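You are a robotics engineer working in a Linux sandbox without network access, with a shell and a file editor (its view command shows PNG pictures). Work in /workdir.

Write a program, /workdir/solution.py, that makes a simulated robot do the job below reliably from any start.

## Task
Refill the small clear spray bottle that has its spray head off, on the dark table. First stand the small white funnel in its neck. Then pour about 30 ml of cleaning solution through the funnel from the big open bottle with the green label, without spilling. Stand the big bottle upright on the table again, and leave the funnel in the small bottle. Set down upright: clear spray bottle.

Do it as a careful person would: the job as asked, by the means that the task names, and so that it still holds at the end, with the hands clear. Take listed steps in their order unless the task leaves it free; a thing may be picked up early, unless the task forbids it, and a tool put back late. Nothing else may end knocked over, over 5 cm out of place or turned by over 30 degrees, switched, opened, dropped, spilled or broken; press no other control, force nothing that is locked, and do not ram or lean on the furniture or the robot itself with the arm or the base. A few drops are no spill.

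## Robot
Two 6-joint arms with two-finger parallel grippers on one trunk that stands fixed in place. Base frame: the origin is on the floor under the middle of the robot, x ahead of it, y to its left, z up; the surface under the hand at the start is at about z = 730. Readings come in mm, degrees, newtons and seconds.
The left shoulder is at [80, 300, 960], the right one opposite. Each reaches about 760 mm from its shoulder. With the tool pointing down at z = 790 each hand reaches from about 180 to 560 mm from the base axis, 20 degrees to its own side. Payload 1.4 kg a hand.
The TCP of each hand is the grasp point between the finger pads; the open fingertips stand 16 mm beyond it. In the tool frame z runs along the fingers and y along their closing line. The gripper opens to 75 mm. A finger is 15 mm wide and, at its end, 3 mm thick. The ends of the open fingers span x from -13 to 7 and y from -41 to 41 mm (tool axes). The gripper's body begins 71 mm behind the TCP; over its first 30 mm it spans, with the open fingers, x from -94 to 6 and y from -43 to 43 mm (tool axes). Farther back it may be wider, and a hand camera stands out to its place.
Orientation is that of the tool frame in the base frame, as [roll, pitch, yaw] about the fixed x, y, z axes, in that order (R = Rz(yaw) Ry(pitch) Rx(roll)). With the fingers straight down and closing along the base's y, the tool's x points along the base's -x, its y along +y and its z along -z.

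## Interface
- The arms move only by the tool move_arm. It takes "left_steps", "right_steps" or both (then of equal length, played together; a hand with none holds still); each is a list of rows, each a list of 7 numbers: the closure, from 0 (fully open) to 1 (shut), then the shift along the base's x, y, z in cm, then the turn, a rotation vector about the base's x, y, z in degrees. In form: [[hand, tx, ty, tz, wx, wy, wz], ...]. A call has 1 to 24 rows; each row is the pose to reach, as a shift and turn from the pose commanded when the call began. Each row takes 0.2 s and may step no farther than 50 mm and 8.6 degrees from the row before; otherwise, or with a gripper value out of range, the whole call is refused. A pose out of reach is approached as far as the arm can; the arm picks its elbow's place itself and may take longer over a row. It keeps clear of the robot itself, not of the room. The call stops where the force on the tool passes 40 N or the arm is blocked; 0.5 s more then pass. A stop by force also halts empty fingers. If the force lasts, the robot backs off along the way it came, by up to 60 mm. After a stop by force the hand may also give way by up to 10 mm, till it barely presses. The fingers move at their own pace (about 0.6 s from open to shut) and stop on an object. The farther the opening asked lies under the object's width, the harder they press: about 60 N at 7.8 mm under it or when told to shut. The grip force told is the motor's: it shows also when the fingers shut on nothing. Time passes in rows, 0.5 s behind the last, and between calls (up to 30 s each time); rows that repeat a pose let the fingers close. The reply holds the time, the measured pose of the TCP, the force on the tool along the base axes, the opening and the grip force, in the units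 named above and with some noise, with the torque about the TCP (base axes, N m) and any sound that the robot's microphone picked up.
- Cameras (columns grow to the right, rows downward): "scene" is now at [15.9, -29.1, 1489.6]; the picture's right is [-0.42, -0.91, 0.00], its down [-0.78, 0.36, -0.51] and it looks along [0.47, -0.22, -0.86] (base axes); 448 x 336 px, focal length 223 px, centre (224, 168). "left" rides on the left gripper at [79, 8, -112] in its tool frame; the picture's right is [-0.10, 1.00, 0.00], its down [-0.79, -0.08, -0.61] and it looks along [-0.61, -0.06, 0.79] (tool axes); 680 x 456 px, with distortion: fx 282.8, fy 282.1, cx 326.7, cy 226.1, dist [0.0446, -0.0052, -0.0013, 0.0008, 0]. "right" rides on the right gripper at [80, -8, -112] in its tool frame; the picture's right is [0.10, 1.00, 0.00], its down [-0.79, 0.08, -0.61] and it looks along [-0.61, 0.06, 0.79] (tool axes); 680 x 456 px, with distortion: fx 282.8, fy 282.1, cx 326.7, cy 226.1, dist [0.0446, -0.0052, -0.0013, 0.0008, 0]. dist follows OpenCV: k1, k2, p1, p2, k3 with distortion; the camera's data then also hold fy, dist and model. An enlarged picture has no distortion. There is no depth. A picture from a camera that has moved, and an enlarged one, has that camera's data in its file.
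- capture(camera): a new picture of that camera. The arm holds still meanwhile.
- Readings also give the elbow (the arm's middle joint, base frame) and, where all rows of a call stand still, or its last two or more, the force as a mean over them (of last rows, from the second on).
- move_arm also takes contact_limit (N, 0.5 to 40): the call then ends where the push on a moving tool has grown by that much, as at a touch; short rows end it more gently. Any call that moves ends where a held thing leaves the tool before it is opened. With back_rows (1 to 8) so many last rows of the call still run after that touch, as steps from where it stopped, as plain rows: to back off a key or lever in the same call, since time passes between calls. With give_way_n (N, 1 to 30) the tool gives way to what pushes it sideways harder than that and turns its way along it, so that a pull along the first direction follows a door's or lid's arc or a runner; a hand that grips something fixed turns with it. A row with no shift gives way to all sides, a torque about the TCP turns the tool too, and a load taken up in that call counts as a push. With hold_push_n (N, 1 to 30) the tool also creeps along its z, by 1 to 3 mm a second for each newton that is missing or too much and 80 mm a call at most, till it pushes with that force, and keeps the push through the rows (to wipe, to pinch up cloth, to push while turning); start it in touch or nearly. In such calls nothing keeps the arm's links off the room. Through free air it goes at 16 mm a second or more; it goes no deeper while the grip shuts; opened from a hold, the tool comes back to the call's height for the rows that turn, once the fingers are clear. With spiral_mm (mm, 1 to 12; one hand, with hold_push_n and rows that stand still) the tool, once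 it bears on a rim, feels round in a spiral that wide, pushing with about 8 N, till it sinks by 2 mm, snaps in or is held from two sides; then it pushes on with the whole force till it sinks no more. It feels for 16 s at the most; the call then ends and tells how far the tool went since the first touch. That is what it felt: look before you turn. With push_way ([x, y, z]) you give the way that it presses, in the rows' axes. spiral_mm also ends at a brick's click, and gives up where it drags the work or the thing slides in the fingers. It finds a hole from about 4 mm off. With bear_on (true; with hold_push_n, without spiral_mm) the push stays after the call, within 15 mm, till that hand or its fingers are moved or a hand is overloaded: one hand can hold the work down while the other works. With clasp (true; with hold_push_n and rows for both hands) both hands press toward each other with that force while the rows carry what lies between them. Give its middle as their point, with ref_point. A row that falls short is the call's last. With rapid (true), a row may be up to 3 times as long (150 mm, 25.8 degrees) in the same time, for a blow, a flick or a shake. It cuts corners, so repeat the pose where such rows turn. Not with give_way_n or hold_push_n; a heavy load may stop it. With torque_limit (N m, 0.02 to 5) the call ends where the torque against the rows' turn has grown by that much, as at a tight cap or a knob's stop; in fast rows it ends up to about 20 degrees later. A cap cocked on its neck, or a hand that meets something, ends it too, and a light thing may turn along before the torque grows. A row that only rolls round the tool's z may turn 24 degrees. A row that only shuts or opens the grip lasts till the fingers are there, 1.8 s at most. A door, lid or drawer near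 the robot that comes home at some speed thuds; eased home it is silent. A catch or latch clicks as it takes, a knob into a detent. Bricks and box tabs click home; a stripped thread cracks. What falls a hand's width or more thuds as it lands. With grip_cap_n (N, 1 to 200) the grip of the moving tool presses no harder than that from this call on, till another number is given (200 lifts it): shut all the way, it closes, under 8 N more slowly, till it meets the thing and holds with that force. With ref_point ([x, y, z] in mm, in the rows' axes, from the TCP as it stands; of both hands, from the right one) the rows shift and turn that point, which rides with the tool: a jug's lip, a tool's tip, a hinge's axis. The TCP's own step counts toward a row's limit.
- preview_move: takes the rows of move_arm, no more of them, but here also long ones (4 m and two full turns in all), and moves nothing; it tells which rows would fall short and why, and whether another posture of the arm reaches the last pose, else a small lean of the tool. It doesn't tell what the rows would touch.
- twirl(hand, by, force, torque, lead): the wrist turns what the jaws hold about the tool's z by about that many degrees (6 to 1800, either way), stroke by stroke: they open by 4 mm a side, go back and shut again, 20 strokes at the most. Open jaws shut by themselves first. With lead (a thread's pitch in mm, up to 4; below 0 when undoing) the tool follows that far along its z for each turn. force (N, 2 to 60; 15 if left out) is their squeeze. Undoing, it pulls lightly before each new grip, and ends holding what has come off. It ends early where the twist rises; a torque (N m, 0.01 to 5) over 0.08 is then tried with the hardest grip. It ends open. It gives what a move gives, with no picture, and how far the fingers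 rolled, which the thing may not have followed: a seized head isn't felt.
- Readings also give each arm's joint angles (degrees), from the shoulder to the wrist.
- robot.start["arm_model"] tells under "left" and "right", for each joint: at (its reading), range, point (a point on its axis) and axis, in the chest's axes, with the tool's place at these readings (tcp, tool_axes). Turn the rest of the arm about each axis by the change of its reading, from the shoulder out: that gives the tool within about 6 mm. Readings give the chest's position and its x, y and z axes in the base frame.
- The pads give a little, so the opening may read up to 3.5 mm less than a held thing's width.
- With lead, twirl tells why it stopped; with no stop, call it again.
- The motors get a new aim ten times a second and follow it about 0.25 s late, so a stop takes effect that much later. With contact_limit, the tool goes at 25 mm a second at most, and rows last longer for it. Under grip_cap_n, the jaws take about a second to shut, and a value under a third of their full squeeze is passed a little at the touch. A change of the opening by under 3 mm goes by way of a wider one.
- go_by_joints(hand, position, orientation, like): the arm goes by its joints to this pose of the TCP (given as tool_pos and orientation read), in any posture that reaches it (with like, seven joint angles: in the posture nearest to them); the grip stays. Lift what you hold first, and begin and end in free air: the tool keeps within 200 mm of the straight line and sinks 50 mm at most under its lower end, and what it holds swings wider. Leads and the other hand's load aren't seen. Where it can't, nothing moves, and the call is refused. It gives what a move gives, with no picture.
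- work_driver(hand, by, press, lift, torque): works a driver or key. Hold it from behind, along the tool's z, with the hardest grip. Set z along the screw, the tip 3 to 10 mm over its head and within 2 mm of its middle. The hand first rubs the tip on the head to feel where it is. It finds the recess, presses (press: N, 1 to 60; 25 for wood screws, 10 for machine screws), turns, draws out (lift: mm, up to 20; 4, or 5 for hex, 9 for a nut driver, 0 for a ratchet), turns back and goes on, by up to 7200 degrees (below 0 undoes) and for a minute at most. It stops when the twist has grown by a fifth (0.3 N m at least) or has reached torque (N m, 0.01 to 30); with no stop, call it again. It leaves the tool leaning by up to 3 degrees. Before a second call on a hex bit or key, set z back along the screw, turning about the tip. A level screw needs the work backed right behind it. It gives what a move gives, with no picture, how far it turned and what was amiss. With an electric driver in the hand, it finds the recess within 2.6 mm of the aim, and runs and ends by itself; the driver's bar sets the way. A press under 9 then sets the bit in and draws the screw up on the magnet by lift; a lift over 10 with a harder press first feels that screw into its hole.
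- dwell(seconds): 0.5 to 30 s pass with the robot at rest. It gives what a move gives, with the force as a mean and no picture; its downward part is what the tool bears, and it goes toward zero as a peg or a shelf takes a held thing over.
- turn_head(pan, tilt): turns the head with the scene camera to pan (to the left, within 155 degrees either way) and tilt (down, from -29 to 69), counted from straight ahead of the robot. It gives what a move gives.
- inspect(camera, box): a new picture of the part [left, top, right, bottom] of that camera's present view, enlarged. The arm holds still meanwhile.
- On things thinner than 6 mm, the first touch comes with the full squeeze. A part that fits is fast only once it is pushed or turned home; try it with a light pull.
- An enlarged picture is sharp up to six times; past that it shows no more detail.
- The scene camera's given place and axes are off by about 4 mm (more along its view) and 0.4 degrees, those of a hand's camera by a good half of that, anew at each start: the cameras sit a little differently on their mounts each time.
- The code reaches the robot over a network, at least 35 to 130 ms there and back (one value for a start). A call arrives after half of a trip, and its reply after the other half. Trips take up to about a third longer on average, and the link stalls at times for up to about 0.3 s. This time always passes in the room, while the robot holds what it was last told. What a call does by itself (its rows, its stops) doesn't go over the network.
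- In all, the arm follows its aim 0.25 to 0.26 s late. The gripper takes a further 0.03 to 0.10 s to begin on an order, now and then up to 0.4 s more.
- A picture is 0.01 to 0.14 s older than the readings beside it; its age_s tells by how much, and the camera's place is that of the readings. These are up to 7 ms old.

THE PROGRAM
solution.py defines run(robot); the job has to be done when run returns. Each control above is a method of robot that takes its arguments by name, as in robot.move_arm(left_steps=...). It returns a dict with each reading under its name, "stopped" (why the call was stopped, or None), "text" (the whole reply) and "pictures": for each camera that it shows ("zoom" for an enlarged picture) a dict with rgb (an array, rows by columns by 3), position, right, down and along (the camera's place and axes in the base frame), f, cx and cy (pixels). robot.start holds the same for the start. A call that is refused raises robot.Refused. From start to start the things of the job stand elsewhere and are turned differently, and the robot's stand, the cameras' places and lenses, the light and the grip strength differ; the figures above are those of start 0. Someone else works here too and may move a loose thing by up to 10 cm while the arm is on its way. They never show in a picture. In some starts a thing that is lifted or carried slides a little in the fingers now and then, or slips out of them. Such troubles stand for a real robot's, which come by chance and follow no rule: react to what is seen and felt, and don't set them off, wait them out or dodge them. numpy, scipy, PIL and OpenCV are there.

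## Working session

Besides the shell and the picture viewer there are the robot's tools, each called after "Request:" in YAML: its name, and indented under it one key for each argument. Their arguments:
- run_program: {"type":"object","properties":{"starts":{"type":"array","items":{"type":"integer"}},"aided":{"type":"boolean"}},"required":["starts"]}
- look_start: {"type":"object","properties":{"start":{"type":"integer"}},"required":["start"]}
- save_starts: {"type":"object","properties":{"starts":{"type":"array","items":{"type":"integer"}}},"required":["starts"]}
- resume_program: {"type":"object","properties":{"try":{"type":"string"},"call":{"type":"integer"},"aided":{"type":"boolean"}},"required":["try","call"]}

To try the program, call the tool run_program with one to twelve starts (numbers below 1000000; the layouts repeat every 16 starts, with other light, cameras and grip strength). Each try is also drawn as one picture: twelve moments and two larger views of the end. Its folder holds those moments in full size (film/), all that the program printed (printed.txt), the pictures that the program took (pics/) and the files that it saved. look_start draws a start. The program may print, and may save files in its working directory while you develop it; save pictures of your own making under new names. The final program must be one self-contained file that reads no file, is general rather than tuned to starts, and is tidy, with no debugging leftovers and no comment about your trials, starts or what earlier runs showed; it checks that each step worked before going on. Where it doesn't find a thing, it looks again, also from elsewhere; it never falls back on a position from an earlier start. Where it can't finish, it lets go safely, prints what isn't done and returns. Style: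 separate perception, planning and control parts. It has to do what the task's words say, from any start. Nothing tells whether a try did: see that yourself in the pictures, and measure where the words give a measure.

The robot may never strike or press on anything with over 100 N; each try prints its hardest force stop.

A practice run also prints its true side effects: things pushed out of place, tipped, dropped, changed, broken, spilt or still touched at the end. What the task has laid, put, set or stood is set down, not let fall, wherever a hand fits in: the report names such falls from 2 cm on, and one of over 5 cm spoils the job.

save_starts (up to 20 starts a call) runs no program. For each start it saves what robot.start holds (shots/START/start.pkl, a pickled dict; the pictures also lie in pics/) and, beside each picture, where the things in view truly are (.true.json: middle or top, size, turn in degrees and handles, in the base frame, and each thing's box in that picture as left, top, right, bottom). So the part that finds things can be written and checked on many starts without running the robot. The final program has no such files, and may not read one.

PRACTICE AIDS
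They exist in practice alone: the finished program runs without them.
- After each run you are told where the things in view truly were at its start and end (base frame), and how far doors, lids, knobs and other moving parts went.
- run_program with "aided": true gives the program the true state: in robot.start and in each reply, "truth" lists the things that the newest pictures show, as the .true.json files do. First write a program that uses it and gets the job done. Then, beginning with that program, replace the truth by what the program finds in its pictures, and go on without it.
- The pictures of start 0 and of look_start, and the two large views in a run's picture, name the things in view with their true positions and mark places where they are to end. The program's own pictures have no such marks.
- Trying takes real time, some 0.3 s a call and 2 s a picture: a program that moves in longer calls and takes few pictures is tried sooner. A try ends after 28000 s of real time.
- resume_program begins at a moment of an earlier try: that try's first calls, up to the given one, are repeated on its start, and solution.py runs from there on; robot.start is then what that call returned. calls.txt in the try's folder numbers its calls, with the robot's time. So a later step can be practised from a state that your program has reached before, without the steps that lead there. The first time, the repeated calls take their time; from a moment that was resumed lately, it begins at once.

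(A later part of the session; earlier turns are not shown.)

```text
truly, at the end (base frame, mm): small white funnel middle [242.0, -213.0, 828.0], turned -169.0 degrees; white-topped spray bottle middle [242.0, -213.0, 777.0], turned -39.0 degrees; solution bottle middle [682.0, -208.0, 808.0], turned -149.0 degrees; dark table top [600.0, 292.0, 730.0], turned -180.0 degrees; pink spray button middle [423.0, -181.0, 837.0], slid to -0.0 (shut 0.0, open 5.0); pink spray head middle [423.0, -181.0, 805.0], turned -140.0 degrees; purple spray button middle [480.0, -173.0, 837.0], slid to -0.0 (shut 0.0, open 5.0); purple spray head middle [480.0, -173.0, 805.0], turned -30.0 degrees; pink-topped spray bottle middle [423.0, -181.0, 776.0], turned -140.0 degrees; dip tube of the pink head middle [426.0, -179.0, 756.0], turned to -0.1 degrees (shut -32.0, open 32.0); purple-topped spray bottle middle [480.0, -173.0, 776.0], turned -30.0 degrees; dip tube of the purple head middle [476.0, -174.0, 756.0], turned to -0.1 degrees (shut -32.0, open 32.0)
truly, parts that move: pink spray button slides from 0 (shut) to 5 (open) mm: -0 at the start, -0 to -0 on the way, -0 at the end; purple spray button slides from 0 (shut) to 5 (open) mm: -0 at the start, -0 to -0 on the way, -0 at the end; dip tube of the pink head turns from -32 (shut) to 32 (open) degrees: -0.1 at the start, -0.1 to -0.1 on the way, -0.1 at the end; dip tube of the purple head turns from -32 (shut) to 32 (open) degrees: -0.1 at the start, -0.1 to -0.1 on the way, -0.1 at the end; blue spray button slides from 0 (shut) to 5 (open) mm: -0 at the start, -0 to -0 on the way, -0 at the end; white spray button slides from 0 (shut) to 5 (open) mm: -0 at the start, -0 to -0 on the way, -0 at the end; flip lid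 of the solution bottle turns from 0 (shut) to 150 (open) degrees: -0 at the start, -0 to -0 on the way, -0 at the end
Done: the funnel stands in the spray bottle, which holds about 32 ml.

start 215: the program ran to its end; ended at 334 s after 298 calls; force stops 0; side effects: solution bottle tipped; purple sprayer tipped; pink sprayer tipped; spilled 137 ml or g; purple sprayer was pushed out of place; pink sprayer was pushed out of place; picture: runs/051_start215/film.png
truly, at the start (base frame, mm): small white funnel middle [263.0, 68.0, 760.0], turned 57.0 degrees; white-topped spray bottle middle [399.0, -62.0, 777.0], turned 127.0 degrees; solution bottle middle [675.0, -236.0, 808.0], turned -28.0 degrees; dark table top [650.0, 242.0, 730.0], turned 180.0 degrees; pink spray button middle [464.0, -231.0, 837.0], slid to -0.0 (shut 0.0, open 5.0); pink spray head middle [464.0, -231.0, 805.0], turned -140.0 degrees; purple spray button middle [521.0, -223.0, 837.0], slid to -0.0 (shut 0.0, open 5.0); purple spray head middle [521.0, -223.0, 805.0], turned -30.0 degrees; pink-topped spray bottle middle [464.0, -231.0, 776.0], turned -140.0 degrees; white spray button middle [365.0, -319.0, 740.0], slid to -0.0 (shut 0.0, open 5.0); white spray head middle [396.0, -312.0, 740.0], turned -77.0 degrees; dip tube of the pink head middle [467.0, -229.0, 756.0], turned to -0.1 degrees (shut -32.0, open 32.0); dip tube of the white head middle [445.0, -300.0, 744.0], turned to -0.3 degrees (shut -32.0, open 32.0); purple-topped spray bottle middle [521.0, -223.0, 776.0], turned -30.0 degrees; dip tube of the purple head middle [517.0, -225.0, 756.0], turned to -0.1 degrees (shut -32.0, open 32.0); blue spray button middle [520.0, 600.0, 837.0], slid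 to -0.0 (shut 0.0, open 5.0)
truly, at the end (base frame, mm): small white funnel middle [399.0, -62.0, 828.0], turned 167.0 degrees; white-topped spray bottle middle [399.0, -62.0, 777.0], turned 127.0 degrees; solution bottle middle [602.0, -333.0, 762.0], turned -174.0 degrees; dark table top [650.0, 242.0, 730.0], turned 180.0 degrees; pink spray head middle [317.0, -237.0, 746.0], turned -82.0 degrees; pink-topped spray bottle middle [346.0, -233.0, 746.0], turned -82.0 degrees; white spray button middle [365.0, -319.0, 740.0], slid to -0.0 (shut 0.0, open 5.0); dip tube of the pink head middle [366.0, -227.0, 745.0], turned to 0.1 degrees (shut -32.0, open 32.0); white spray head middle [396.0, -312.0, 740.0], turned -77.0 degrees; dip tube of the white head middle [445.0, -300.0, 744.0], turned to -0.3 degrees (shut -32.0, open 32.0); purple spray button middle [394.0, -89.0, 746.0], slid to -0.0 (shut 0.0, open 5.0); purple spray head middle [426.0, -91.0, 746.0], turned -93.0 degrees
truly, parts that move: pink spray button slides from 0 (shut) to 5 (open) mm: -0 at the start, -0 to -0 on the way, -0 at the end; purple spray button slides from 0 (shut) to 5 (open) mm: -0 at the start, -0 to -0 on the way, -0 at the end; white spray button slides from 0 (shut) to 5 (open) mm: -0 at the start, -0 to -0 on the way, -0 at the end; dip tube of the pink head turns from -32 (shut) to 32 (open) degrees: -0.1 at the start, -0.1 to 0.1 on the way, 0.1 at the end; dip tube of the white head turns from -32 (shut) to 32 (open) degrees: -0.3 at the start, -0.3 to -0.3 on the way, -0.3 at the end; dip tube of the purple head turns from -32 (shut) to 32 (open) degrees: -0.1 at the start, -0.7 to 0.2 on the way, 0.2 at the end; blue spray button slides from 0 (shut) to 5 (open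) mm: -0 at the start, -0 to -0 on the way, -0 at the end; flip lid of the solution bottle turns from 0 (shut) to 150 (open) degrees: -0 at the start, -0 to -0 on the way, -0 at the end
Trouble: the funnel isn't where it was.
Trouble: the funnel won't go into the neck.
Trouble: stopped in row 17 (right hand): the held thing left the tool; the commanded pose is now the measured one.
The solution bottle has slipped out of the fingers.
Done: the funnel stands in the spray bottle, which holds about 28 ml.

start 216: the program ran to its end; ended at 203 s after 195 calls; force stops 0; side effects: none; picture: runs/051_start216/film.png
truly, at the start (base frame, mm): small white funnel middle [262.0, 12.0, 760.0], turned 65.0 degrees; white-topped spray bottle middle [416.0, -78.0, 777.0], turned 13.0 degrees; solution bottle middle [683.0, -223.0, 808.0], turned 38.0 degrees; dark table top [600.0, 292.0, 730.0], turned 180.0 degrees; pink spray button middle [533.0, -146.0, 837.0], slid to -0.0 (shut 0.0, open 5.0); white spray button middle [427.0, -220.0, 741.0], slid to -0.0 (shut 0.0, open 5.0); pink spray head middle [533.0, -146.0, 805.0], turned -140.0 degrees; white spray head middle [458.0, -214.0, 740.0], turned 102.0 degrees; pink-topped spray bottle middle [533.0, -146.0, 776.0], turned -140.0 degrees; purple spray button middle [589.0, -137.0, 837.0], slid to -0.0 (shut 0.0, open 5.0); dip tube of the white head middle [507.0, -200.0, 736.0], turned to 0.2 degrees (shut -32.0, open 32.0); dip tube of the pink head middle [536.0, -144.0, 756.0], turned to -0.1 degrees (shut -32.0, open 32.0); purple spray head middle [589.0, -137.0, 805.0], turned -30.0 degrees; blue spray button middle [470.0, 650.0, 837.0], slid to -0.0 (shut 0.0, open 5.0); blue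 spray head middle [470.0, 650.0, 805.0], turned 0.0 degrees; purple-topped spray bottle middle [589.0, -137.0, 776.0], turned -30.0 degrees
truly, at the end (base frame, mm): small white funnel middle [416.0, -78.0, 828.0], turned 17.0 degrees; white-topped spray bottle middle [416.0, -78.0, 777.0], turned 13.0 degrees; solution bottle middle [685.0, -222.0, 808.0], turned 39.0 degrees; dark table top [600.0, 292.0, 730.0], turned 180.0 degrees; white spray button middle [427.0, -220.0, 741.0], slid to -0.0 (shut 0.0, open 5.0); white spray head middle [458.0, -214.0, 740.0], turned 102.0 degrees; pink spray button middle [533.0, -146.0, 837.0], slid to -0.0 (shut 0.0, open 5.0); pink spray head middle [533.0, -146.0, 805.0], turned -140.0 degrees
truly, parts that move: pink spray button slides from 0 (shut) to 5 (open) mm: -0 at the start, -0 to -0 on the way, -0 at the end; white spray button slides from 0 (shut) to 5 (open) mm: -0 at the start, -0 to -0 on the way, -0 at the end; purple spray button slides from 0 (shut) to 5 (open) mm: -0 at the start, -0 to -0 on the way, -0 at the end; dip tube of the white head turns from -32 (shut) to 32 (open) degrees: 0.2 at the start, 0.2 to 0.2 on the way, 0.2 at the end; dip tube of the pink head turns from -32 (shut) to 32 (open) degrees: -0.1 at the start, -0.1 to -0.1 on the way, -0.1 at the end; blue spray button slides from 0 (shut) to 5 (open) mm: -0 at the start, -0 to -0 on the way, -0 at the end; dip tube of the purple head turns from -32 (shut) to 32 (open) degrees: -0.1 at the start, -0.1 to -0.1 on the way, -0.1 at the end; flip lid of the solution bottle turns from 0 (shut) to 150 (open) degrees: -0 at the start, -0 to -0 on the way, -0 at the end
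Done: the funnel stands in the spray bottle, which holds about 31 ml.

start 217: the program ran to its end; ended at 237 s after 200 calls; force stops 0; side effects: none; picture: runs/051_start217/film.png
truly, at the start (base frame, mm): small white funnel middle [203.0, -4.0, 760.0], turned 0.0 degrees; white-topped spray bottle middle [481.0, -194.0, 777.0], turned 99.0 degrees; solution bottle middle [693.0, -333.0, 808.0], turned 118.0 degrees; dark table top [600.0, 192.0, 730.0], turned 180.0 degrees; pink spray button middle [449.0, -281.0, 837.0], slid to -0.0 (shut 0.0, open 5.0); pink spray head middle [449.0, -281.0, 805.0], turned -140.0 degrees; purple spray button middle [506.0, -273.0, 837.0], slid to -0.0 (shut 0.0, open 5.0); white spray button middle [316.0, -287.0, 740.0], slid to -0.0 (shut 0.0, open 5.0); white spray head middle [344.0, -273.0, 740.0], turned 116.0 degrees; purple spray head middle [506.0, -273.0, 805.0], turned -30.0 degrees; pink-topped spray bottle middle [449.0, -281.0, 776.0], turned -140.0 degrees; dip tube of the white head middle [390.0, -251.0, 736.0], turned to 0.1 degrees (shut -32.0, open 32.0); dip tube of the pink head middle [452.0, -279.0, 756.0], turned to -0.1 degrees (shut -32.0, open 32.0); purple-topped spray bottle middle [506.0, -273.0, 776.0], turned -30.0 degrees; dip tube of the purple head middle [502.0, -275.0, 756.0], turned to -0.1 degrees (shut -32.0, open 32.0); blue spray button middle [470.0, 550.0, 837.0], slid to -0.0 (shut 0.0, open 5.0)
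truly, at the end (base frame, mm): small white funnel middle [481.0, -194.0, 828.0], turned -60.0 degrees; white-topped spray bottle middle [481.0, -194.0, 777.0], turned 100.0 degrees; solution bottle middle [692.0, -330.0, 808.0], turned 110.0 degrees; dark table top [600.0, 192.0, 730.0], turned 180.0 degrees; pink spray button middle [449.0, -281.0, 837.0], slid to -0.0 (shut 0.0, open 5.0); pink spray head middle [449.0, -281.0, 805.0], turned -140.0 degrees; white spray button middle [316.0, -287.0, 740.0], slid to -0.0 (shut 0.0, open 5.0); white spray head middle [344.0, -273.0, 740.0], turned 116.0 degrees; purple spray button middle [506.0, -273.0, 837.0], slid to -0.0 (shut 0.0, open 5.0); dip tube of the white head middle [390.0, -251.0, 736.0], turned to 0.1 degrees (shut -32.0, open 32.0); purple spray head middle [506.0, -273.0, 805.0], turned -30.0 degrees; pink-topped spray bottle middle [449.0, -281.0, 776.0], turned -140.0 degrees; dip tube of the pink head middle [452.0, -279.0, 756.0], turned to -0.1 degrees (shut -32.0, open 32.0); purple-topped spray bottle middle [506.0, -273.0, 776.0], turned -30.0 degrees; dip tube of the purple head middle [502.0, -275.0, 756.0], turned to -0.1 degrees (shut -32.0, open 32.0); blue spray button middle [470.0, 550.0, 837.0], slid to -0.0 (shut 0.0, open 5.0)
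truly, parts that move: pink spray button slides from 0 (shut) to 5 (open) mm: -0 at the start, -0 to -0 on the way, -0 at the end; purple spray button slides from 0 (shut) to 5 (open) mm: -0 at the start, -0 to -0 on the way, -0 at the end; white spray button slides from 0 (shut) to 5 (open) mm: -0 at the start, -0 to -0 on the way, -0 at the end; dip tube of the white head turns from -32 (shut) to 32 (open) degrees: 0.1 at the start, 0.1 to 0.1 on the way, 0.1 at the end; dip tube of the pink head turns from -32 (shut) to 32 (open) degrees: -0.1 at the start, -0.1 to -0.1 on the way, -0.1 at the end; dip tube of the purple head turns from -32 (shut) to 32 (open) degrees: -0.1 at the start, -0.1 to -0.1 on the way, -0.1 at the end; blue spray button slides from 0 (shut) to 5 (open) mm: -0 at the start, -0 to -0 on the way, -0 at the end; flip lid of the solution bottle turns from 0 (shut) to 150 (open) degrees: -0 at the start, -0 to -0 on the way, -0 at the end
Done: the funnel stands in the spray bottle, which holds about 30 ml.

start 218: the program ran to its end; ended at 202 s after 182 calls; force stops 0; side effects: none; picture: runs/051_start218/film.png
truly, at the start (base frame, mm): small white funnel middle [529.0, -3.0, 760.0], turned -111.0 degrees; white-topped spray bottle middle [537.0, -253.0, 777.0], turned -132.0 degrees; solution bottle middle [701.0, -279.0, 808.0], turned -96.0 degrees; dark table top [600.0, 292.0, 730.0], turned 180.0 degrees; white spray button middle [504.0, -234.0, 740.0], slid to -0.0 (shut 0.0, open 5.0); white spray head middle [533.0, -222.0, 740.0], turned -68.0 degrees; pink spray button middle [617.0, -181.0, 837.0], slid to -0.0 (shut 0.0, open 5.0); pink spray head middle [617.0, -181.0, 805.0], turned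 -140.0 degrees; blue spray button middle [470.0, 650.0, 837.0], slid to -0.0 (shut 0.0, open 5.0); dip tube of the white head middle [581.0, -206.0, 737.0], turned to 0.3 degrees (shut -32.0, open 32.0); blue spray head middle [470.0, 650.0, 805.0], turned 0.0 degrees; pink-topped spray bottle middle [617.0, -181.0, 776.0], turned -140.0 degrees
truly, at the end (base frame, mm): small white funnel middle [537.0, -253.0, 828.0], turned -140.0 degrees; white-topped spray bottle middle [537.0, -253.0, 777.0], turned -132.0 degrees; solution bottle middle [705.0, -278.0, 808.0], turned -95.0 degrees; dark table top [600.0, 292.0, 730.0], turned 180.0 degrees
truly, parts that move: white spray button slides from 0 (shut) to 5 (open) mm: -0 at the start, -0 to -0 on the way, -0 at the end; pink spray button slides from 0 (shut) to 5 (open) mm: -0 at the start, -0 to -0 on the way, -0 at the end; blue spray button slides from 0 (shut) to 5 (open) mm: -0 at the start, -0 to -0 on the way, -0 at the end; dip tube of the white head turns from -32 (shut) to 32 (open) degrees: 0.3 at the start, 0.3 to 0.3 on the way, 0.3 at the end; purple spray button slides from 0 (shut) to 5 (open) mm: -0 at the start, -0 to -0 on the way, -0 at the end; dip tube of the pink head turns from -32 (shut) to 32 (open) degrees: -0.1 at the start, -0.1 to -0.1 on the way, -0.1 at the end; dip tube of the purple head turns from -32 (shut) to 32 (open) degrees: -0.1 at the start, -0.1 to -0.1 on the way, -0.1 at the end; flip lid of the solution bottle turns from 0 (shut) to 150 (open) degrees: -0 at the start, -0 to -0 on the way, -0 at the end
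Done: the funnel stands in the spray bottle, which holds about 27 ml.

start 219: the program ran to its end; ended at 294 s after 239 calls; force stops 0; side effects: purple sprayer tipped; pink sprayer tipped; purple sprayer was pushed out of place; pink sprayer was pushed out of place; picture: runs/051_start219/film.png
truly, at the start (base frame, mm): small white funnel middle [588.0, 36.0, 760.0], turned -113.0 degrees; white-topped spray bottle middle [564.0, -82.0, 777.0], turned -1.0 degrees; solution bottle middle [753.0, -231.0, 808.0], turned 94.0 degrees; dark table top [600.0, 242.0, 730.0], turned 180.0 degrees; blue spray button middle [470.0, 600.0, 837.0], slid to -0.0 (shut 0.0, open 5.0); blue spray head middle [470.0, 600.0, 805.0], turned 0.0 degrees; blue-topped spray bottle middle [470.0, 600.0, 776.0], turned 0.0 degrees; pink spray button middle [625.0, -231.0, 837.0], slid to -0.0 (shut 0.0, open 5.0); white spray button middle [522.0, -310.0, 740.0], slid to -0.0 (shut 0.0, open 5.0)
truly, at the end (base frame, mm): small white funnel middle [564.0, -82.0, 828.0], turned -108.0 degrees; white-topped spray bottle middle [564.0, -82.0, 777.0], turned -1.0 degrees; solution bottle middle [713.0, -216.0, 808.0], turned 89.0 degrees; dark table top [600.0, 242.0, 730.0], turned 180.0 degrees; pink spray button middle [505.0, -253.0, 746.0], slid to -0.0 (shut 0.0, open 5.0)
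truly, parts that move: blue spray button slides from 0 (shut) to 5 (open) mm: -0 at the start, -0 to -0 on the way, -0 at the end; pink spray button slides from 0 (shut) to 5 (open) mm: -0 at the start, -0 to -0 on the way, -0 at the end; white spray button slides from 0 (shut) to 5 (open) mm: -0 at the start, -0 to -0 on the way, -0 at the end; flip lid of the solution bottle turns from 0 (shut) to 150 (open) degrees: -0 at the start, -0 to -0 on the way, -0 at the end; purple spray button slides from 0 (shut) to 5 (open) mm: -0 at the start, -0 to -0 on the way, -0 at the end; dip tube of the pink head turns from -32 (shut) to 32 (open) degrees: -0.1 at the start, -0.3 to -0.1 on the way, -0.3 at the end; dip tube of the purple head turns from -32 (shut) to 32 (open) degrees: -0.1 at the start, -0.1 to 0.1 on the way, 0.1 at the end; dip tube of the white head turns from -32 (shut) to 32 (open) degrees: -0.1 at the start, -0.1 to -0.1 on the way, -0.1 at the end
Trouble: stopped in row 7 (right hand): the held thing left the tool; the commanded pose is now the measured one.
The solution bottle has slipped out of the fingers.
Trouble: stopped in row 5 (right hand): the held thing left the tool; the commanded pose is now the measured one.
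The solution bottle has slipped out of the fingers.
Done: the funnel stands in the spray bottle, which holds about 28 ml.
```

View /workdir/runs/051_start215/film.png

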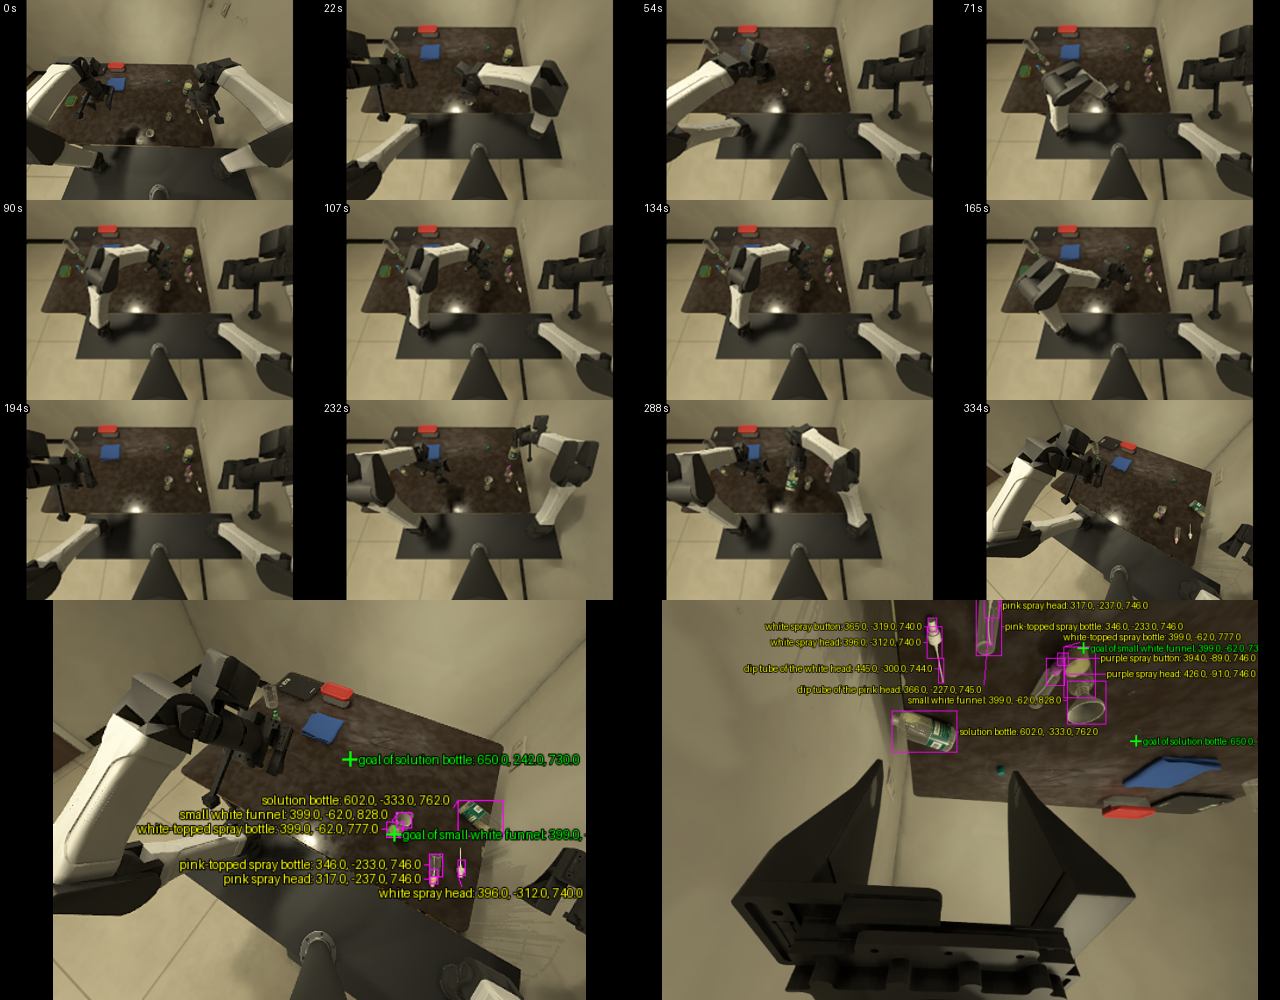

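View /workdir/runs/051_start219/film.png

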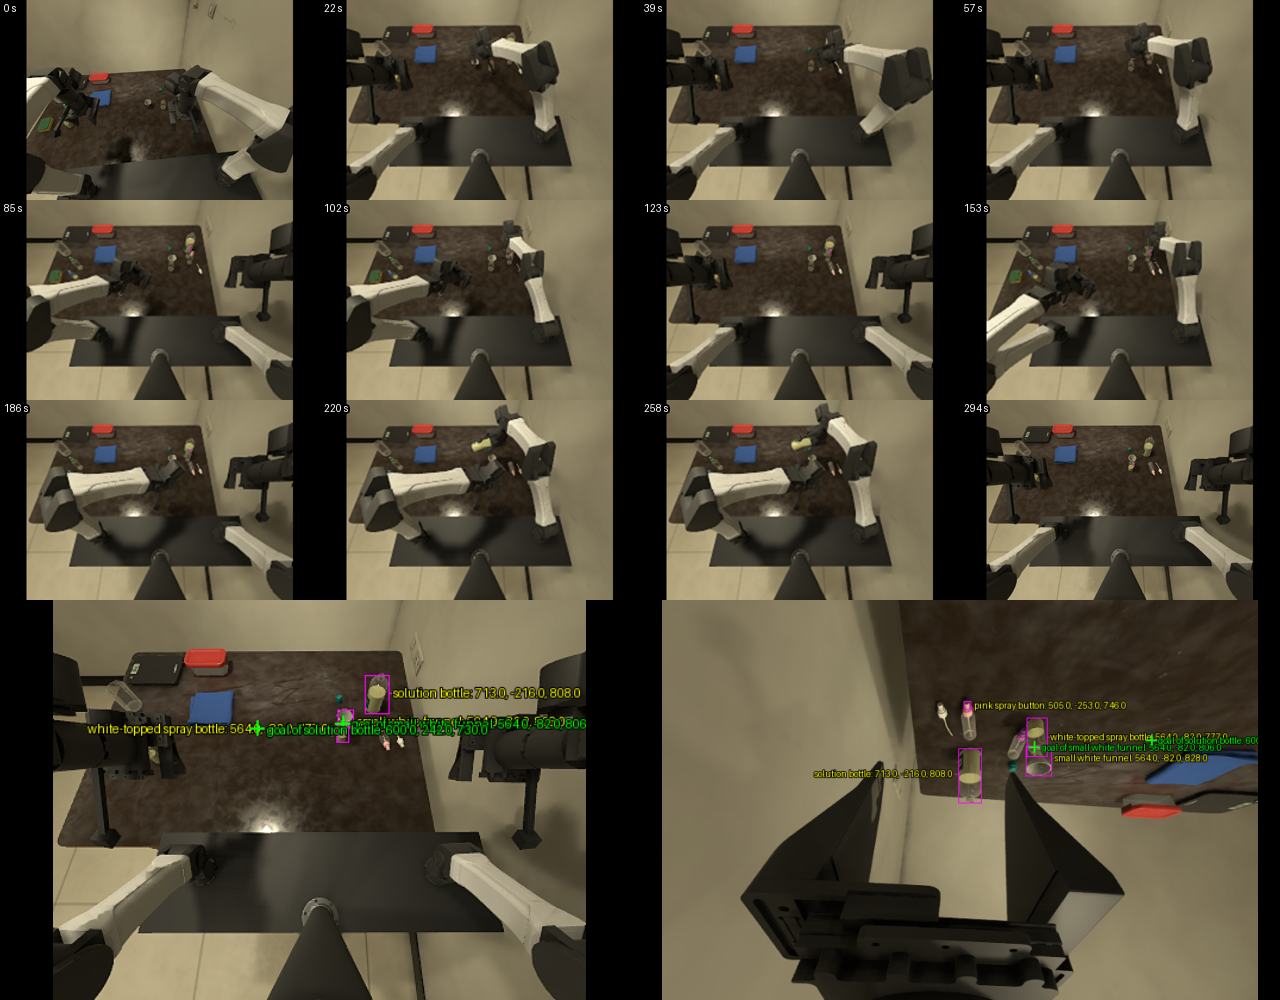

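```bash
cd /workdir; ls runs/051_start215 runs/051_start215/pics | head -30; cut -c1-200 runs/051_start215/calls.txt | tail -75
```

```text
runs/051_start215:
calls.txt
film
film.png
pics
printed.txt
solution.py

runs/051_start215/pics:
000_left.json
000_left.png
000_right.json
000_right.png
000_scene.json
000_scene.png
005_zoom.json
005_zoom.png
006_zoom.json
006_zoom.png
007_zoom.json
007_zoom.png
008_zoom.json
008_zoom.png
009_zoom.json
009_zoom.png
010_zoom.json
010_zoom.png
011_zoom.json
011_zoom.png
014_zoom.json
224 262.6 s inspect
225 262.7 s inspect
226 264.0 s move_arm
227 264.1 s inspect
228 264.3 s inspect
229 265.5 s move_arm
230 265.6 s inspect
231 265.8 s inspect
232 267.1 s move_arm
233 267.2 s inspect
234 267.4 s inspect
235 268.6 s move_arm
236 268.7 s inspect
237 268.9 s inspect
238 270.1 s move_arm
239 270.2 s inspect
240 270.4 s inspect
241 271.4 s move_arm
242 271.6 s inspect
243 271.7 s inspect
244 272.9 s move_arm
245 272.9 s inspect
246 273.1 s inspect
247 274.4 s move_arm
248 274.6 s inspect
249 274.8 s inspect
250 275.9 s move_arm
251 276.0 s inspect
252 276.1 s inspect
253 277.2 s move_arm
254 277.3 s inspect
255 277.5 s inspect
256 278.9 s move_arm
257 282.5 s dwell
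258 282.6 s inspect
259 284.9 s move_arm
260 287.9 s move_arm
261 288.0 s inspect
262 292.9 s move_arm
263 297.5 s move_arm
264 301.3 s move_arm
265 303.1 s move_arm
266 307.2 s move_arm
267 310.6 s move_arm
268 313.9 s move_arm
269 315.1 s turn_head
270 315.2 s inspect
271 315.3 s inspect
272 315.4 s inspect
273 315.5 s inspect
274 315.6 s inspect
275 315.7 s inspect
276 315.8 s inspect
277 323.4 s turn_head
278 323.5 s inspect
279 323.7 s inspect
280 323.8 s inspect
281 323.9 s inspect
282 324.0 s inspect
283 324.1 s inspect
284 324.2 s inspect
285 324.3 s inspect
286 324.4 s inspect
287 324.5 s inspect
288 332.6 s turn_head
289 332.7 s inspect
290 332.8 s inspect
291 332.9 s inspect
292 333.0 s inspect
293 333.1 s inspect
294 333.2 s inspect
295 333.3 s inspect
296 333.4 s inspect
297 333.6 s inspect
298 333.6 s inspect
```

```bash
cd /workdir; cat src/f_ctl.py
```

```text
# ======================================================================================
# Control
# ======================================================================================

class Trouble(Exception):
    """A step didn't work out."""
    attempts = 1  # how many of the job's attempts it uses up


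class Impasse(Trouble):
    """No way on can be seen, and trying again is unlikely to find one."""
    attempts = 4


# How far each joint's command has to lead before friction lets the joint move,
# and how far the joint gives to a torque (degrees to the newton metre).
FRICTION_LEAD = np.array([0.19, 0.48, 0.38, 0.30, 0.24, 0.21])
COMPLIANCE = np.array([0.8, 0.8, 0.8, 7.3, 7.3, 7.3])
SWINGS = (-50, -30, -14, 14, 30, 50)  # by which a held thing may have turned between the pads


class Camera:
    """Takes enlarged pictures of a place; frame() tells where the camera is."""

    def __init__(self, rig, name):
        picture = rig.robot.start["pictures"][name]
        self.rig, self.name, self.lens = rig, name, View(picture)
        self.bend = picture.get("dist", [0.0])[0]

    def frame(self):
        return self.lens.frame

    def pixels(self, points):
        local = self.frame().into(points)
        flat = local[:, :2] / np.maximum(local[:, 2:], 1.0)
        return self.lens.centre + self.lens.f * flat * (1 + self.bend * np.minimum(np.sum(flat ** 2, 1, keepdims=True), 3))

    def picture(self, box):
        box = [int(round(edge)) for edge in box]
        return self.placed(View(self.rig.robot.inspect(camera=self.name, box=box)["pictures"]["zoom"]))

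    def zoom(self, points=None, margin=0.0):
        """A picture of some points and a margin round them, or of the whole view."""
        size = np.array(self.lens.size, float)
        middle, half = size / 2, size / 2
        if points is not None:
            pixels = self.pixels(points)
            low, high = np.clip(pixels.min(0), 0, size), np.clip(pixels.max(0), 0, size)
            margin *= self.lens.f / max(self.frame().into(points.mean(0))[2], 60)
            half = size * np.clip(((high - low + 2 * margin) / size).max(), 1 / 6, 1) / 2
            middle = np.clip((low + high) / 2, half, size - half)
        return self.rig.masked(self.picture((*(middle - half), *(middle + half))), self.name)

    def panorama(self, points, overview):
        """One large picture of some points, joined from pictures enlarged four times."""
        size = np.array(self.lens.size)
        tile, pixels = size // 4, np.clip(self.pixels(points), 0, size)
        counts = np.clip(np.ceil(np.ptp(pixels, axis=0) / tile), 1, 4).astype(int)
        corner = np.clip((pixels.min(0) + pixels.max(0) - counts * tile) // 2, 0, size - counts * tile)
        corners = [[corner + tile * (column, row) for column in range(counts[0])] for row in range(counts[1])]
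        tiles = [[self.picture((*low, *(low + tile))) for low in row] for row in corners]
        return self.rig.masked(joined(tiles, overview), self.name)

    def sight(self, shape, guess, reach, others=()):
        """Where a thing is that should be within reach of a guess; others are (shape, place) of what may hide it."""
        for _ in range(2):
            view = self.zoom(shape.surface(guess), 0.8 * reach + 3)
            hide_nearer(view, others, guess)
            sighting = locate(view, shape, guess, reach)
            if sighting.good or (reach <= 10 and sighting.will_do(shape)):
                return sighting.place
            reach += 20
        raise Trouble(f"the {shape.name} isn't where it was")

    def placed(self, view):
        self.lens.frame = view.frame
        return view


class HandCamera(Camera):
    def __init__(self, rig, hand):
        super().__init__(rig, hand.side)
        self.hand, self.calibrated = hand, False
        self.mount = Pose(hand.pose.into(self.lens.frame.p), hand.pose.R.T @ self.lens.frame.R)

    def frame(self):
        return Pose(self.hand.pose.out(self.mount.p), self.hand.pose.R @ self.mount.R)

    def placed(self, view):
        view.frame = self.frame()
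        return view

    def calibrate(self):
        """Corrects the camera's place on the hand by where it sees the fingertips."""
        tips = Fingertips(self.hand.pose, self.hand.opening)
        view = self.zoom(tips.points, 12)
        view.hidden[:] = 0
        sighting = fit(view, tips, search(view, tips, tips.place, 7)[0], tips.place, 2.0, 0.001, loose=1.5)
        if sighting.match > 0.6:
            self.mount = self.mount.shifted((tips.place.foot - sighting.place.foot) @ self.hand.pose.R)
            self.calibrated = True


@dataclass
class Load:
    """A held thing: its place in the tool's frame, its width between the pads and its weight in N.

    It goes back to its origin by the poses of way_back, the last first, and by the posture above.
    """
    shape: Shape
    held: Place
    width: float
    origin: Place
    above: np.ndarray
    way_back: tuple = ()
    weight: float = 0.0
    uses: int = 0  # how often a step has been begun with this grip


class Hand:
    """One arm and its gripper. Commands lead each joint by its friction and by its sag under a load."""

    def __init__(self, rig, side):
        self.rig, self.side = rig, side
        self.arm = Arm(rig.robot.start, side)
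        self.read(rig.robot.start)
        self.aim, self.command = self.pose, self.joints
        self.leads = np.array([-FRICTION_LEAD, FRICTION_LEAD])
        self.closure = 0.0
        self.load = None
        self.camera = HandCamera(rig, self)

    def read(self, reply):
        self.pose = Pose(np.array(reply[f"{self.side}_tool_pos"], float),
                         Rotation.from_euler("xyz", reply[f"{self.side}_orientation"], degrees=True).as_matrix())
        rounded = np.array(reply[f"{self.side}_joint angles"], float)[JOINTS]
        self.joints = self.arm.solve([self.pose], rounded)[0][0]
        self.opening = float(reply[f"{self.side}_opening"])
        self.grip_force = float(reply[f"{self.side}_grip_force"])
        self.force = np.array(reply[f"{self.side}_wrist_force"], float)

    def send(self, poses, closures=None, **options):
        """Plays one row for each pose. Where the robot won't go on, the hand goes back a little the way it came."""
        if not poses[0].near(self.aim, 45, 8):
            self.send([self.aim.toward(poses[0], part) for part in np.linspace(0, 1, 13)[1:]])
        way = [self.aim, *poses]
        reply = self.rows(poses, closures or [self.closure] * len(poses), **options)
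        if reply["stopped"]:
            raise Trouble(str(reply["stopped"]))
        if "out of reach" in reply["text"]:
            self.rows([next((pose for pose in way if pose.near(self.pose, 40, 7)), self.pose)], [self.closure])
            self.command = self.joints
            raise Trouble(f"the {self.side} arm can't go on")

    def rows(self, poses, closures, **options):
        rows = [[float(value) for value in (closure, *(pose.p - self.aim.p) / 10, *turn_vector(pose.R @ self.aim.R.T))]
                for pose, closure in zip(poses, closures)]
        reply = self.rig.take(self.rig.robot.move_arm(**{f"{self.side}_steps": rows}, **options))
        self.aim, self.closure = poses[-1], closures[-1]
        if reply["stopped"] or "out of reach" in reply["text"]:
            self.aim, self.command = self.pose, self.joints
        return reply

    def sag(self, path):
        """How far the held thing's weight bends each joint in some postures."""
        if self.load is None:
            return np.zeros_like(path)
        p, R, pivots, axes = self.arm.chain(path)
        lever = (p + R @ self.load.held.at(0.35 * self.load.shape.height))[:, None] - pivots
        return COMPLIANCE * np.sum(np.cross(lever / 1000, -self.load.weight * UP) * axes, -1)

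    def play(self, path, learn=True):
        """One call through a few postures. With learn, the leads are corrected by how it ended."""
        start, anchor, way, commands = self.joints, self.joints, np.zeros(6), [self.command]
        for joints, sag in zip(path, self.sag(path)):
            moving = np.abs(joints - anchor) > 0.06
            way, anchor = np.where(moving, np.sign(joints - anchor), way), np.where(moving, joints, anchor)
            led = np.clip(anchor + np.where(way > 0, self.leads[1], self.leads[0]) - sag, *(self.arm.limits + [0.3, -0.3]).T)
            commands.append(np.where(way != 0, led, commands[-1]))
        self.send(self.arm.poses(commands[1:]))
        self.command, lag = commands[-1], anchor - self.joints
        if np.abs(lag).max() > 5:
            raise Trouble(f"the {self.side} arm lags behind")
        if learn:
            concerned = np.array([way < 0, way > 0]) | (np.abs(anchor - start) > 3)
            self.leads += np.where(concerned & (np.abs(lag) > 0.08), np.clip(0.6 * lag, -1.0, 1.0), 0)

    def follow(self, path, speed=150.0, learn=True):
        """Goes along a path of joint angles, easing in and out; speed is the hand's, in mm/s."""
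        path = np.vstack([self.joints, path])
        p, R = self.arm.chain(path)[:2]
        steps = np.maximum(np.linalg.norm(np.diff(p, axis=0), axis=1),
                           6 * np.linalg.norm(turn_vector(R[1:] @ R[:-1].transpose(0, 2, 1)), axis=1))
        bends = np.abs(np.diff(path, axis=0)).max(1) * np.interp(self.arm.slack(path[1:]), (10, 40), (8, 2.5))
        run = np.r_[0, np.cumsum(np.maximum(steps, bends) + 1e-6)]
        rows = run[-1] / (0.2 * min(speed, 170))
        calls = int(rows / 18) + 1
        count = min(int(np.ceil(1.2 * rows / calls)) + 1, 24)
        pace = np.minimum(np.minimum(np.arange(count) + 1, count - np.arange(count) - 0.5), 3.0)
        for call in range(calls):
            marks = (call + np.cumsum(pace) / pace.sum()) * run[-1] / calls
            self.play(np.array([np.interp(marks, run, column) for column in path.T]).T, learn)

    def go(self, pose, speed=60.0, learn=True):
        """Goes straight to a pose, or nearly to one that is just out of reach."""
        path = straight(self.arm, [self.pose, self.arm.within_reach(pose, self.joints)], self.joints)
        if path is None:
            raise Trouble(f"the {self.side} arm can't reach {np.round(pose.p)}")
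        self.follow(path[1:], speed, learn)

    def creep(self, shift):
        """Goes on by a few millimetres. A joint that keeps its way keeps its lead, so the hand doesn't jerk."""
        step = self.arm.solve([self.pose.shifted(shift)], self.joints)[0][0] - self.joints
        onward = step * (self.command - self.joints - self.leads.mean(0)) > 0
        turned_back = self.joints + step + 0.8 * np.where(step > 0, self.leads[1], self.leads[0])
        command = np.where(onward, self.command + step, np.where(np.abs(step) > 0.04, turned_back, self.command))
        self.send(self.arm.poses(np.linspace(self.command, command, 4)[1:]))
        self.command = command

    def set_opening(self, opening, rows=2, force=None):
        closures = np.linspace(self.closure, np.clip(1 - opening / FULL_OPENING, 0, 1), rows + 1)[1:]
        options = {} if force is None else {"grip_cap_n": force}
        self.send([self.aim] * rows, list(closures), **options)

    def open_round(self, width):
        if abs(self.opening - opening_round(width)) > 3:
            self.set_opening(opening_round(width), 5)

    def load_place(self):
        return self.load.held.out_of(self.pose)

    def holds(self):
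        return self.load is not None and self.opening > self.load.width - 8

    def check_load(self, view=None, strict=True):
        """Looks how the held thing lies in the fingers now. Returns its place. Unless strict, it need only be felt."""
        shape, guess = self.load.shape, self.load_place()
        view = view or self.camera.zoom(shape.surface(guess), 10)
        sightings = [fit_held(view, shape, guess, 4, 6, loose) for loose in (2.5, 8.0, 1.0)]
        if max(sighting.match for sighting in sightings) < 0.65:
            swung = [self.load.held.out_of(self.pose.turned(angle * self.pose.R[:, 1], self.pose.p)) for angle in SWINGS]
            sightings += [fit_held(view, shape, place, 6, 8, 8.0) for place in swung]
        sighting = likeliest_hold(sightings, guess, self.pose.p)
        if not self.holds() or (strict and not sighting.will_do(shape)):
            raise Trouble(f"the {shape.name} isn't in the fingers as it should be")
        if sighting.will_do(shape):
            self.load.held = sighting.place.into(self.pose)
        return self.load_place()

    def notice_slide(self):
        """Whether the held thing's top has clearly moved in the fingers. Only then is its new place taken."""
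        held, top = self.load.held, self.load.shape.height
        self.check_load(strict=False)
        if np.linalg.norm(self.load.held.at(top) - held.at(top)) < 6.0:
            self.load.held = held
        return self.load.held is not held

    def drift(self, pose, vertical):
        """How far things will seem to shift on the way to a pose, as the hand leans by as much as the vertical seems to."""
        way = pose.p - self.pose.p
        return turn(turn_between(vertical, UP)) @ way - way

    def pose_for(self, place):
        """The tool's pose that brings the held thing to a place."""
        now = self.load_place()
        return self.pose.turned(turn_between(now.axis, place.axis), now.foot).shifted(place.foot - now.foot)


class Rig:
    """The robot: two hands and the head's camera."""

    def __init__(self, robot):
        self.robot, self.time = robot, 0.0
        self.hands = {side: Hand(self, side) for side in ("left", "right")}
        self.head = Camera(self, "scene")

    def take(self, reply):
        for hand in self.hands.values():
            hand.read(reply)
        self.time = float(reply["t"])
        return reply

    def wait(self, seconds):
        self.take(self.robot.dwell(seconds=seconds))

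    def other(self, hand):
        return self.hands[OTHER[hand.side]]

    def turn_head(self, pan, tilt):
        self.take(self.robot.turn_head(pan=float(pan), tilt=float(tilt)))
        return self.head.zoom()

    def masked(self, view, camera):
        """Marks what the robot itself hides in a view."""
        view.hide(np.array([[x, y, z] for x, y, z in np.stack(np.meshgrid(*np.transpose(BEAM)), -1).reshape(-1, 3)]))
        for hand in self.hands.values():
            margin = 1.5 if camera == hand.side else 6.0
            for hull in finger_hulls(hand.opening):
                view.hide(hand.pose.out(hull), margin)
            if camera != hand.side:
                centres, radii = hand.arm.balls(hand.joints, hand_balls(hand.opening))
                view.hide_balls(centres[0][radii > 11.9], radii[radii > 11.9] + margin)
        return view
```

```bash
cd /workdir; cut -c1-60 runs/051_start219/calls.txt | sed -n 70,175p | awk '{printf "%s:%s:%s ", $1,$2,substr($4,1,4)}'; echo; ls runs/051_start219/film runs/051_start219/pics | grep png | tr '\n' ' '
```

```text
70:73.3:insp 71:85.3:move 72:85.4:insp 73:90.7:move 74:90.8:insp 75:94.2:move 76:94.3:insp 77:95.7:move 78:95.8:insp 79:97.5:move 80:97.6:insp 81:100.0:move 82:100.1:insp 83:102.0:move 84:102.2:insp 85:103.5:move 86:105.3:move 87:105.5:insp 88:108.4:move 89:110.2:move 90:112.7:move 91:114.5:move 92:119.6:move 93:123.2:move 94:124.4:turn 95:124.5:insp 96:124.6:insp 97:124.8:insp 98:124.9:insp 99:125.0:insp 100:125.1:insp 101:125.3:insp 102:125.4:insp 103:125.5:insp 104:125.7:insp 105:137.1:move 106:137.2:insp 107:141.7:move 108:141.8:insp 109:144.8:move 110:145.0:insp 111:146.7:move 112:146.8:insp 113:148.6:move 114:148.7:insp 115:150.3:move 116:150.4:insp 117:151.6:move 118:153.4:move 119:153.5:insp 120:156.4:move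 121:158.3:move 122:160.1:move 123:162.5:move 124:167.2:move 125:170.5:move 126:171.6:turn 127:171.7:insp 128:171.9:insp 129:172.0:insp 130:172.1:insp 131:172.2:insp 132:172.4:insp 133:172.5:insp 134:172.6:insp 135:172.7:insp 136:172.9:insp 137:186.0:move 138:186.2:insp 139:190.7:move 140:190.8:insp 141:193.9:move 142:194.0:insp 143:195.6:move 144:195.8:insp 145:197.5:move 146:197.7:insp 147:199.2:move 148:199.3:insp 149:200.5:move 150:202.4:move 151:202.5:insp 152:204.8:move 153:206.8:move 154:208.9:move 155:209.0:insp 156:213.3:move 157:217.3:move 158:217.5:insp 159:217.7:insp 160:219.7:move 161:219.8:insp 162:220.0:insp 163:223.1:move 164:224.7:move 165:224.8:insp 166:225.0:insp 167:225.3:insp 168:226.6:move 169:226.7:insp 170:226.9:insp 171:228.2:move 172:228.3:insp 173:228.5:insp 174:229.7:move 175:229.8:insp 
00_0s.png 01_22s.png 02_39s.png 03_57s.png 04_85s.png 05_102s.png 06_123s.png 07_153s.png 08_186s.png 09_220s.png 10_258s.png 11_294s.png 000_left.png 000_right.png 000_scene.png 005_zoom.png 006_zoom.png 007_zoom.png 008_zoom.png 009_zoom.png 010_zoom.png 011_zoom.png 012_zoom.png 013_zoom.png 014_zoom.png 017_zoom.png 020_zoom.png 022_zoom.png 024_zoom.png 027_zoom.png 030_zoom.png 036_zoom.png 038_zoom.png 041_zoom.png 043_zoom.png 045_zoom.png 047_zoom.png 050_zoom.png 052_zoom.png 054_zoom.png 056_zoom.png 059_zoom.png 061_zoom.png 063_zoom.png 065_zoom.png 072_zoom.png 073_zoom.png 074_zoom.png 075_zoom.png 076_zoom.png 077_zoom.png 078_zoom.png 079_zoom.png 080_zoom.png 081_zoom.png 084_zoom.png 087_zoom.png 089_zoom.png 091_zoom.png 094_zoom.png 096_zoom.png 099_zoom.png 102_zoom.png 113_zoom.png 114_zoom.png 115_zoom.png 116_zoom.png 117_zoom.png 118_zoom.png 119_zoom.png 120_zoom.png 121_zoom.png 122_zoom.png 125_zoom.png 127_zoom.png 130_zoom.png 132_zoom.png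 134_zoom.png 136_zoom.png 140_zoom.png 150_zoom.png 151_zoom.png 152_zoom.png 153_zoom.png 154_zoom.png 155_zoom.png 156_zoom.png 157_zoom.png 158_zoom.png 159_zoom.png 162_zoom.png 164_zoom.png 166_zoom.png 168_zoom.png 171_zoom.png 173_zoom.png 176_zoom.png 181_zoom.png 184_zoom.png 185_zoom.png 187_zoom.png 188_zoom.png 192_zoom.png 193_zoom.png 194_zoom.png 196_zoom.png 197_zoom.png 199_zoom.png 200_zoom.png 202_zoom.png 203_zoom.png 205_zoom.png 206_zoom.png 209_zoom.png 210_zoom.png 212_zoom.png 213_zoom.png 215_zoom.png 216_zoom.png 218_zoom.png 219_zoom.png 221_zoom.png 222_zoom.png 224_zoom.png 225_zoom.png 227_zoom.png 228_zoom.png 230_zoom.png 231_zoom.png 233_zoom.png 235_zoom.png 237_zoom.png 238_zoom.png 241_zoom.png 245_zoom.png 248_zoom.png 250_zoom.png 262_zoom.png 263_zoom.png 264_zoom.png 265_zoom.png 266_zoom.png 267_zoom.png 268_zoom.png 269_zoom.png 270_zoom.png 271_zoom.png 
```

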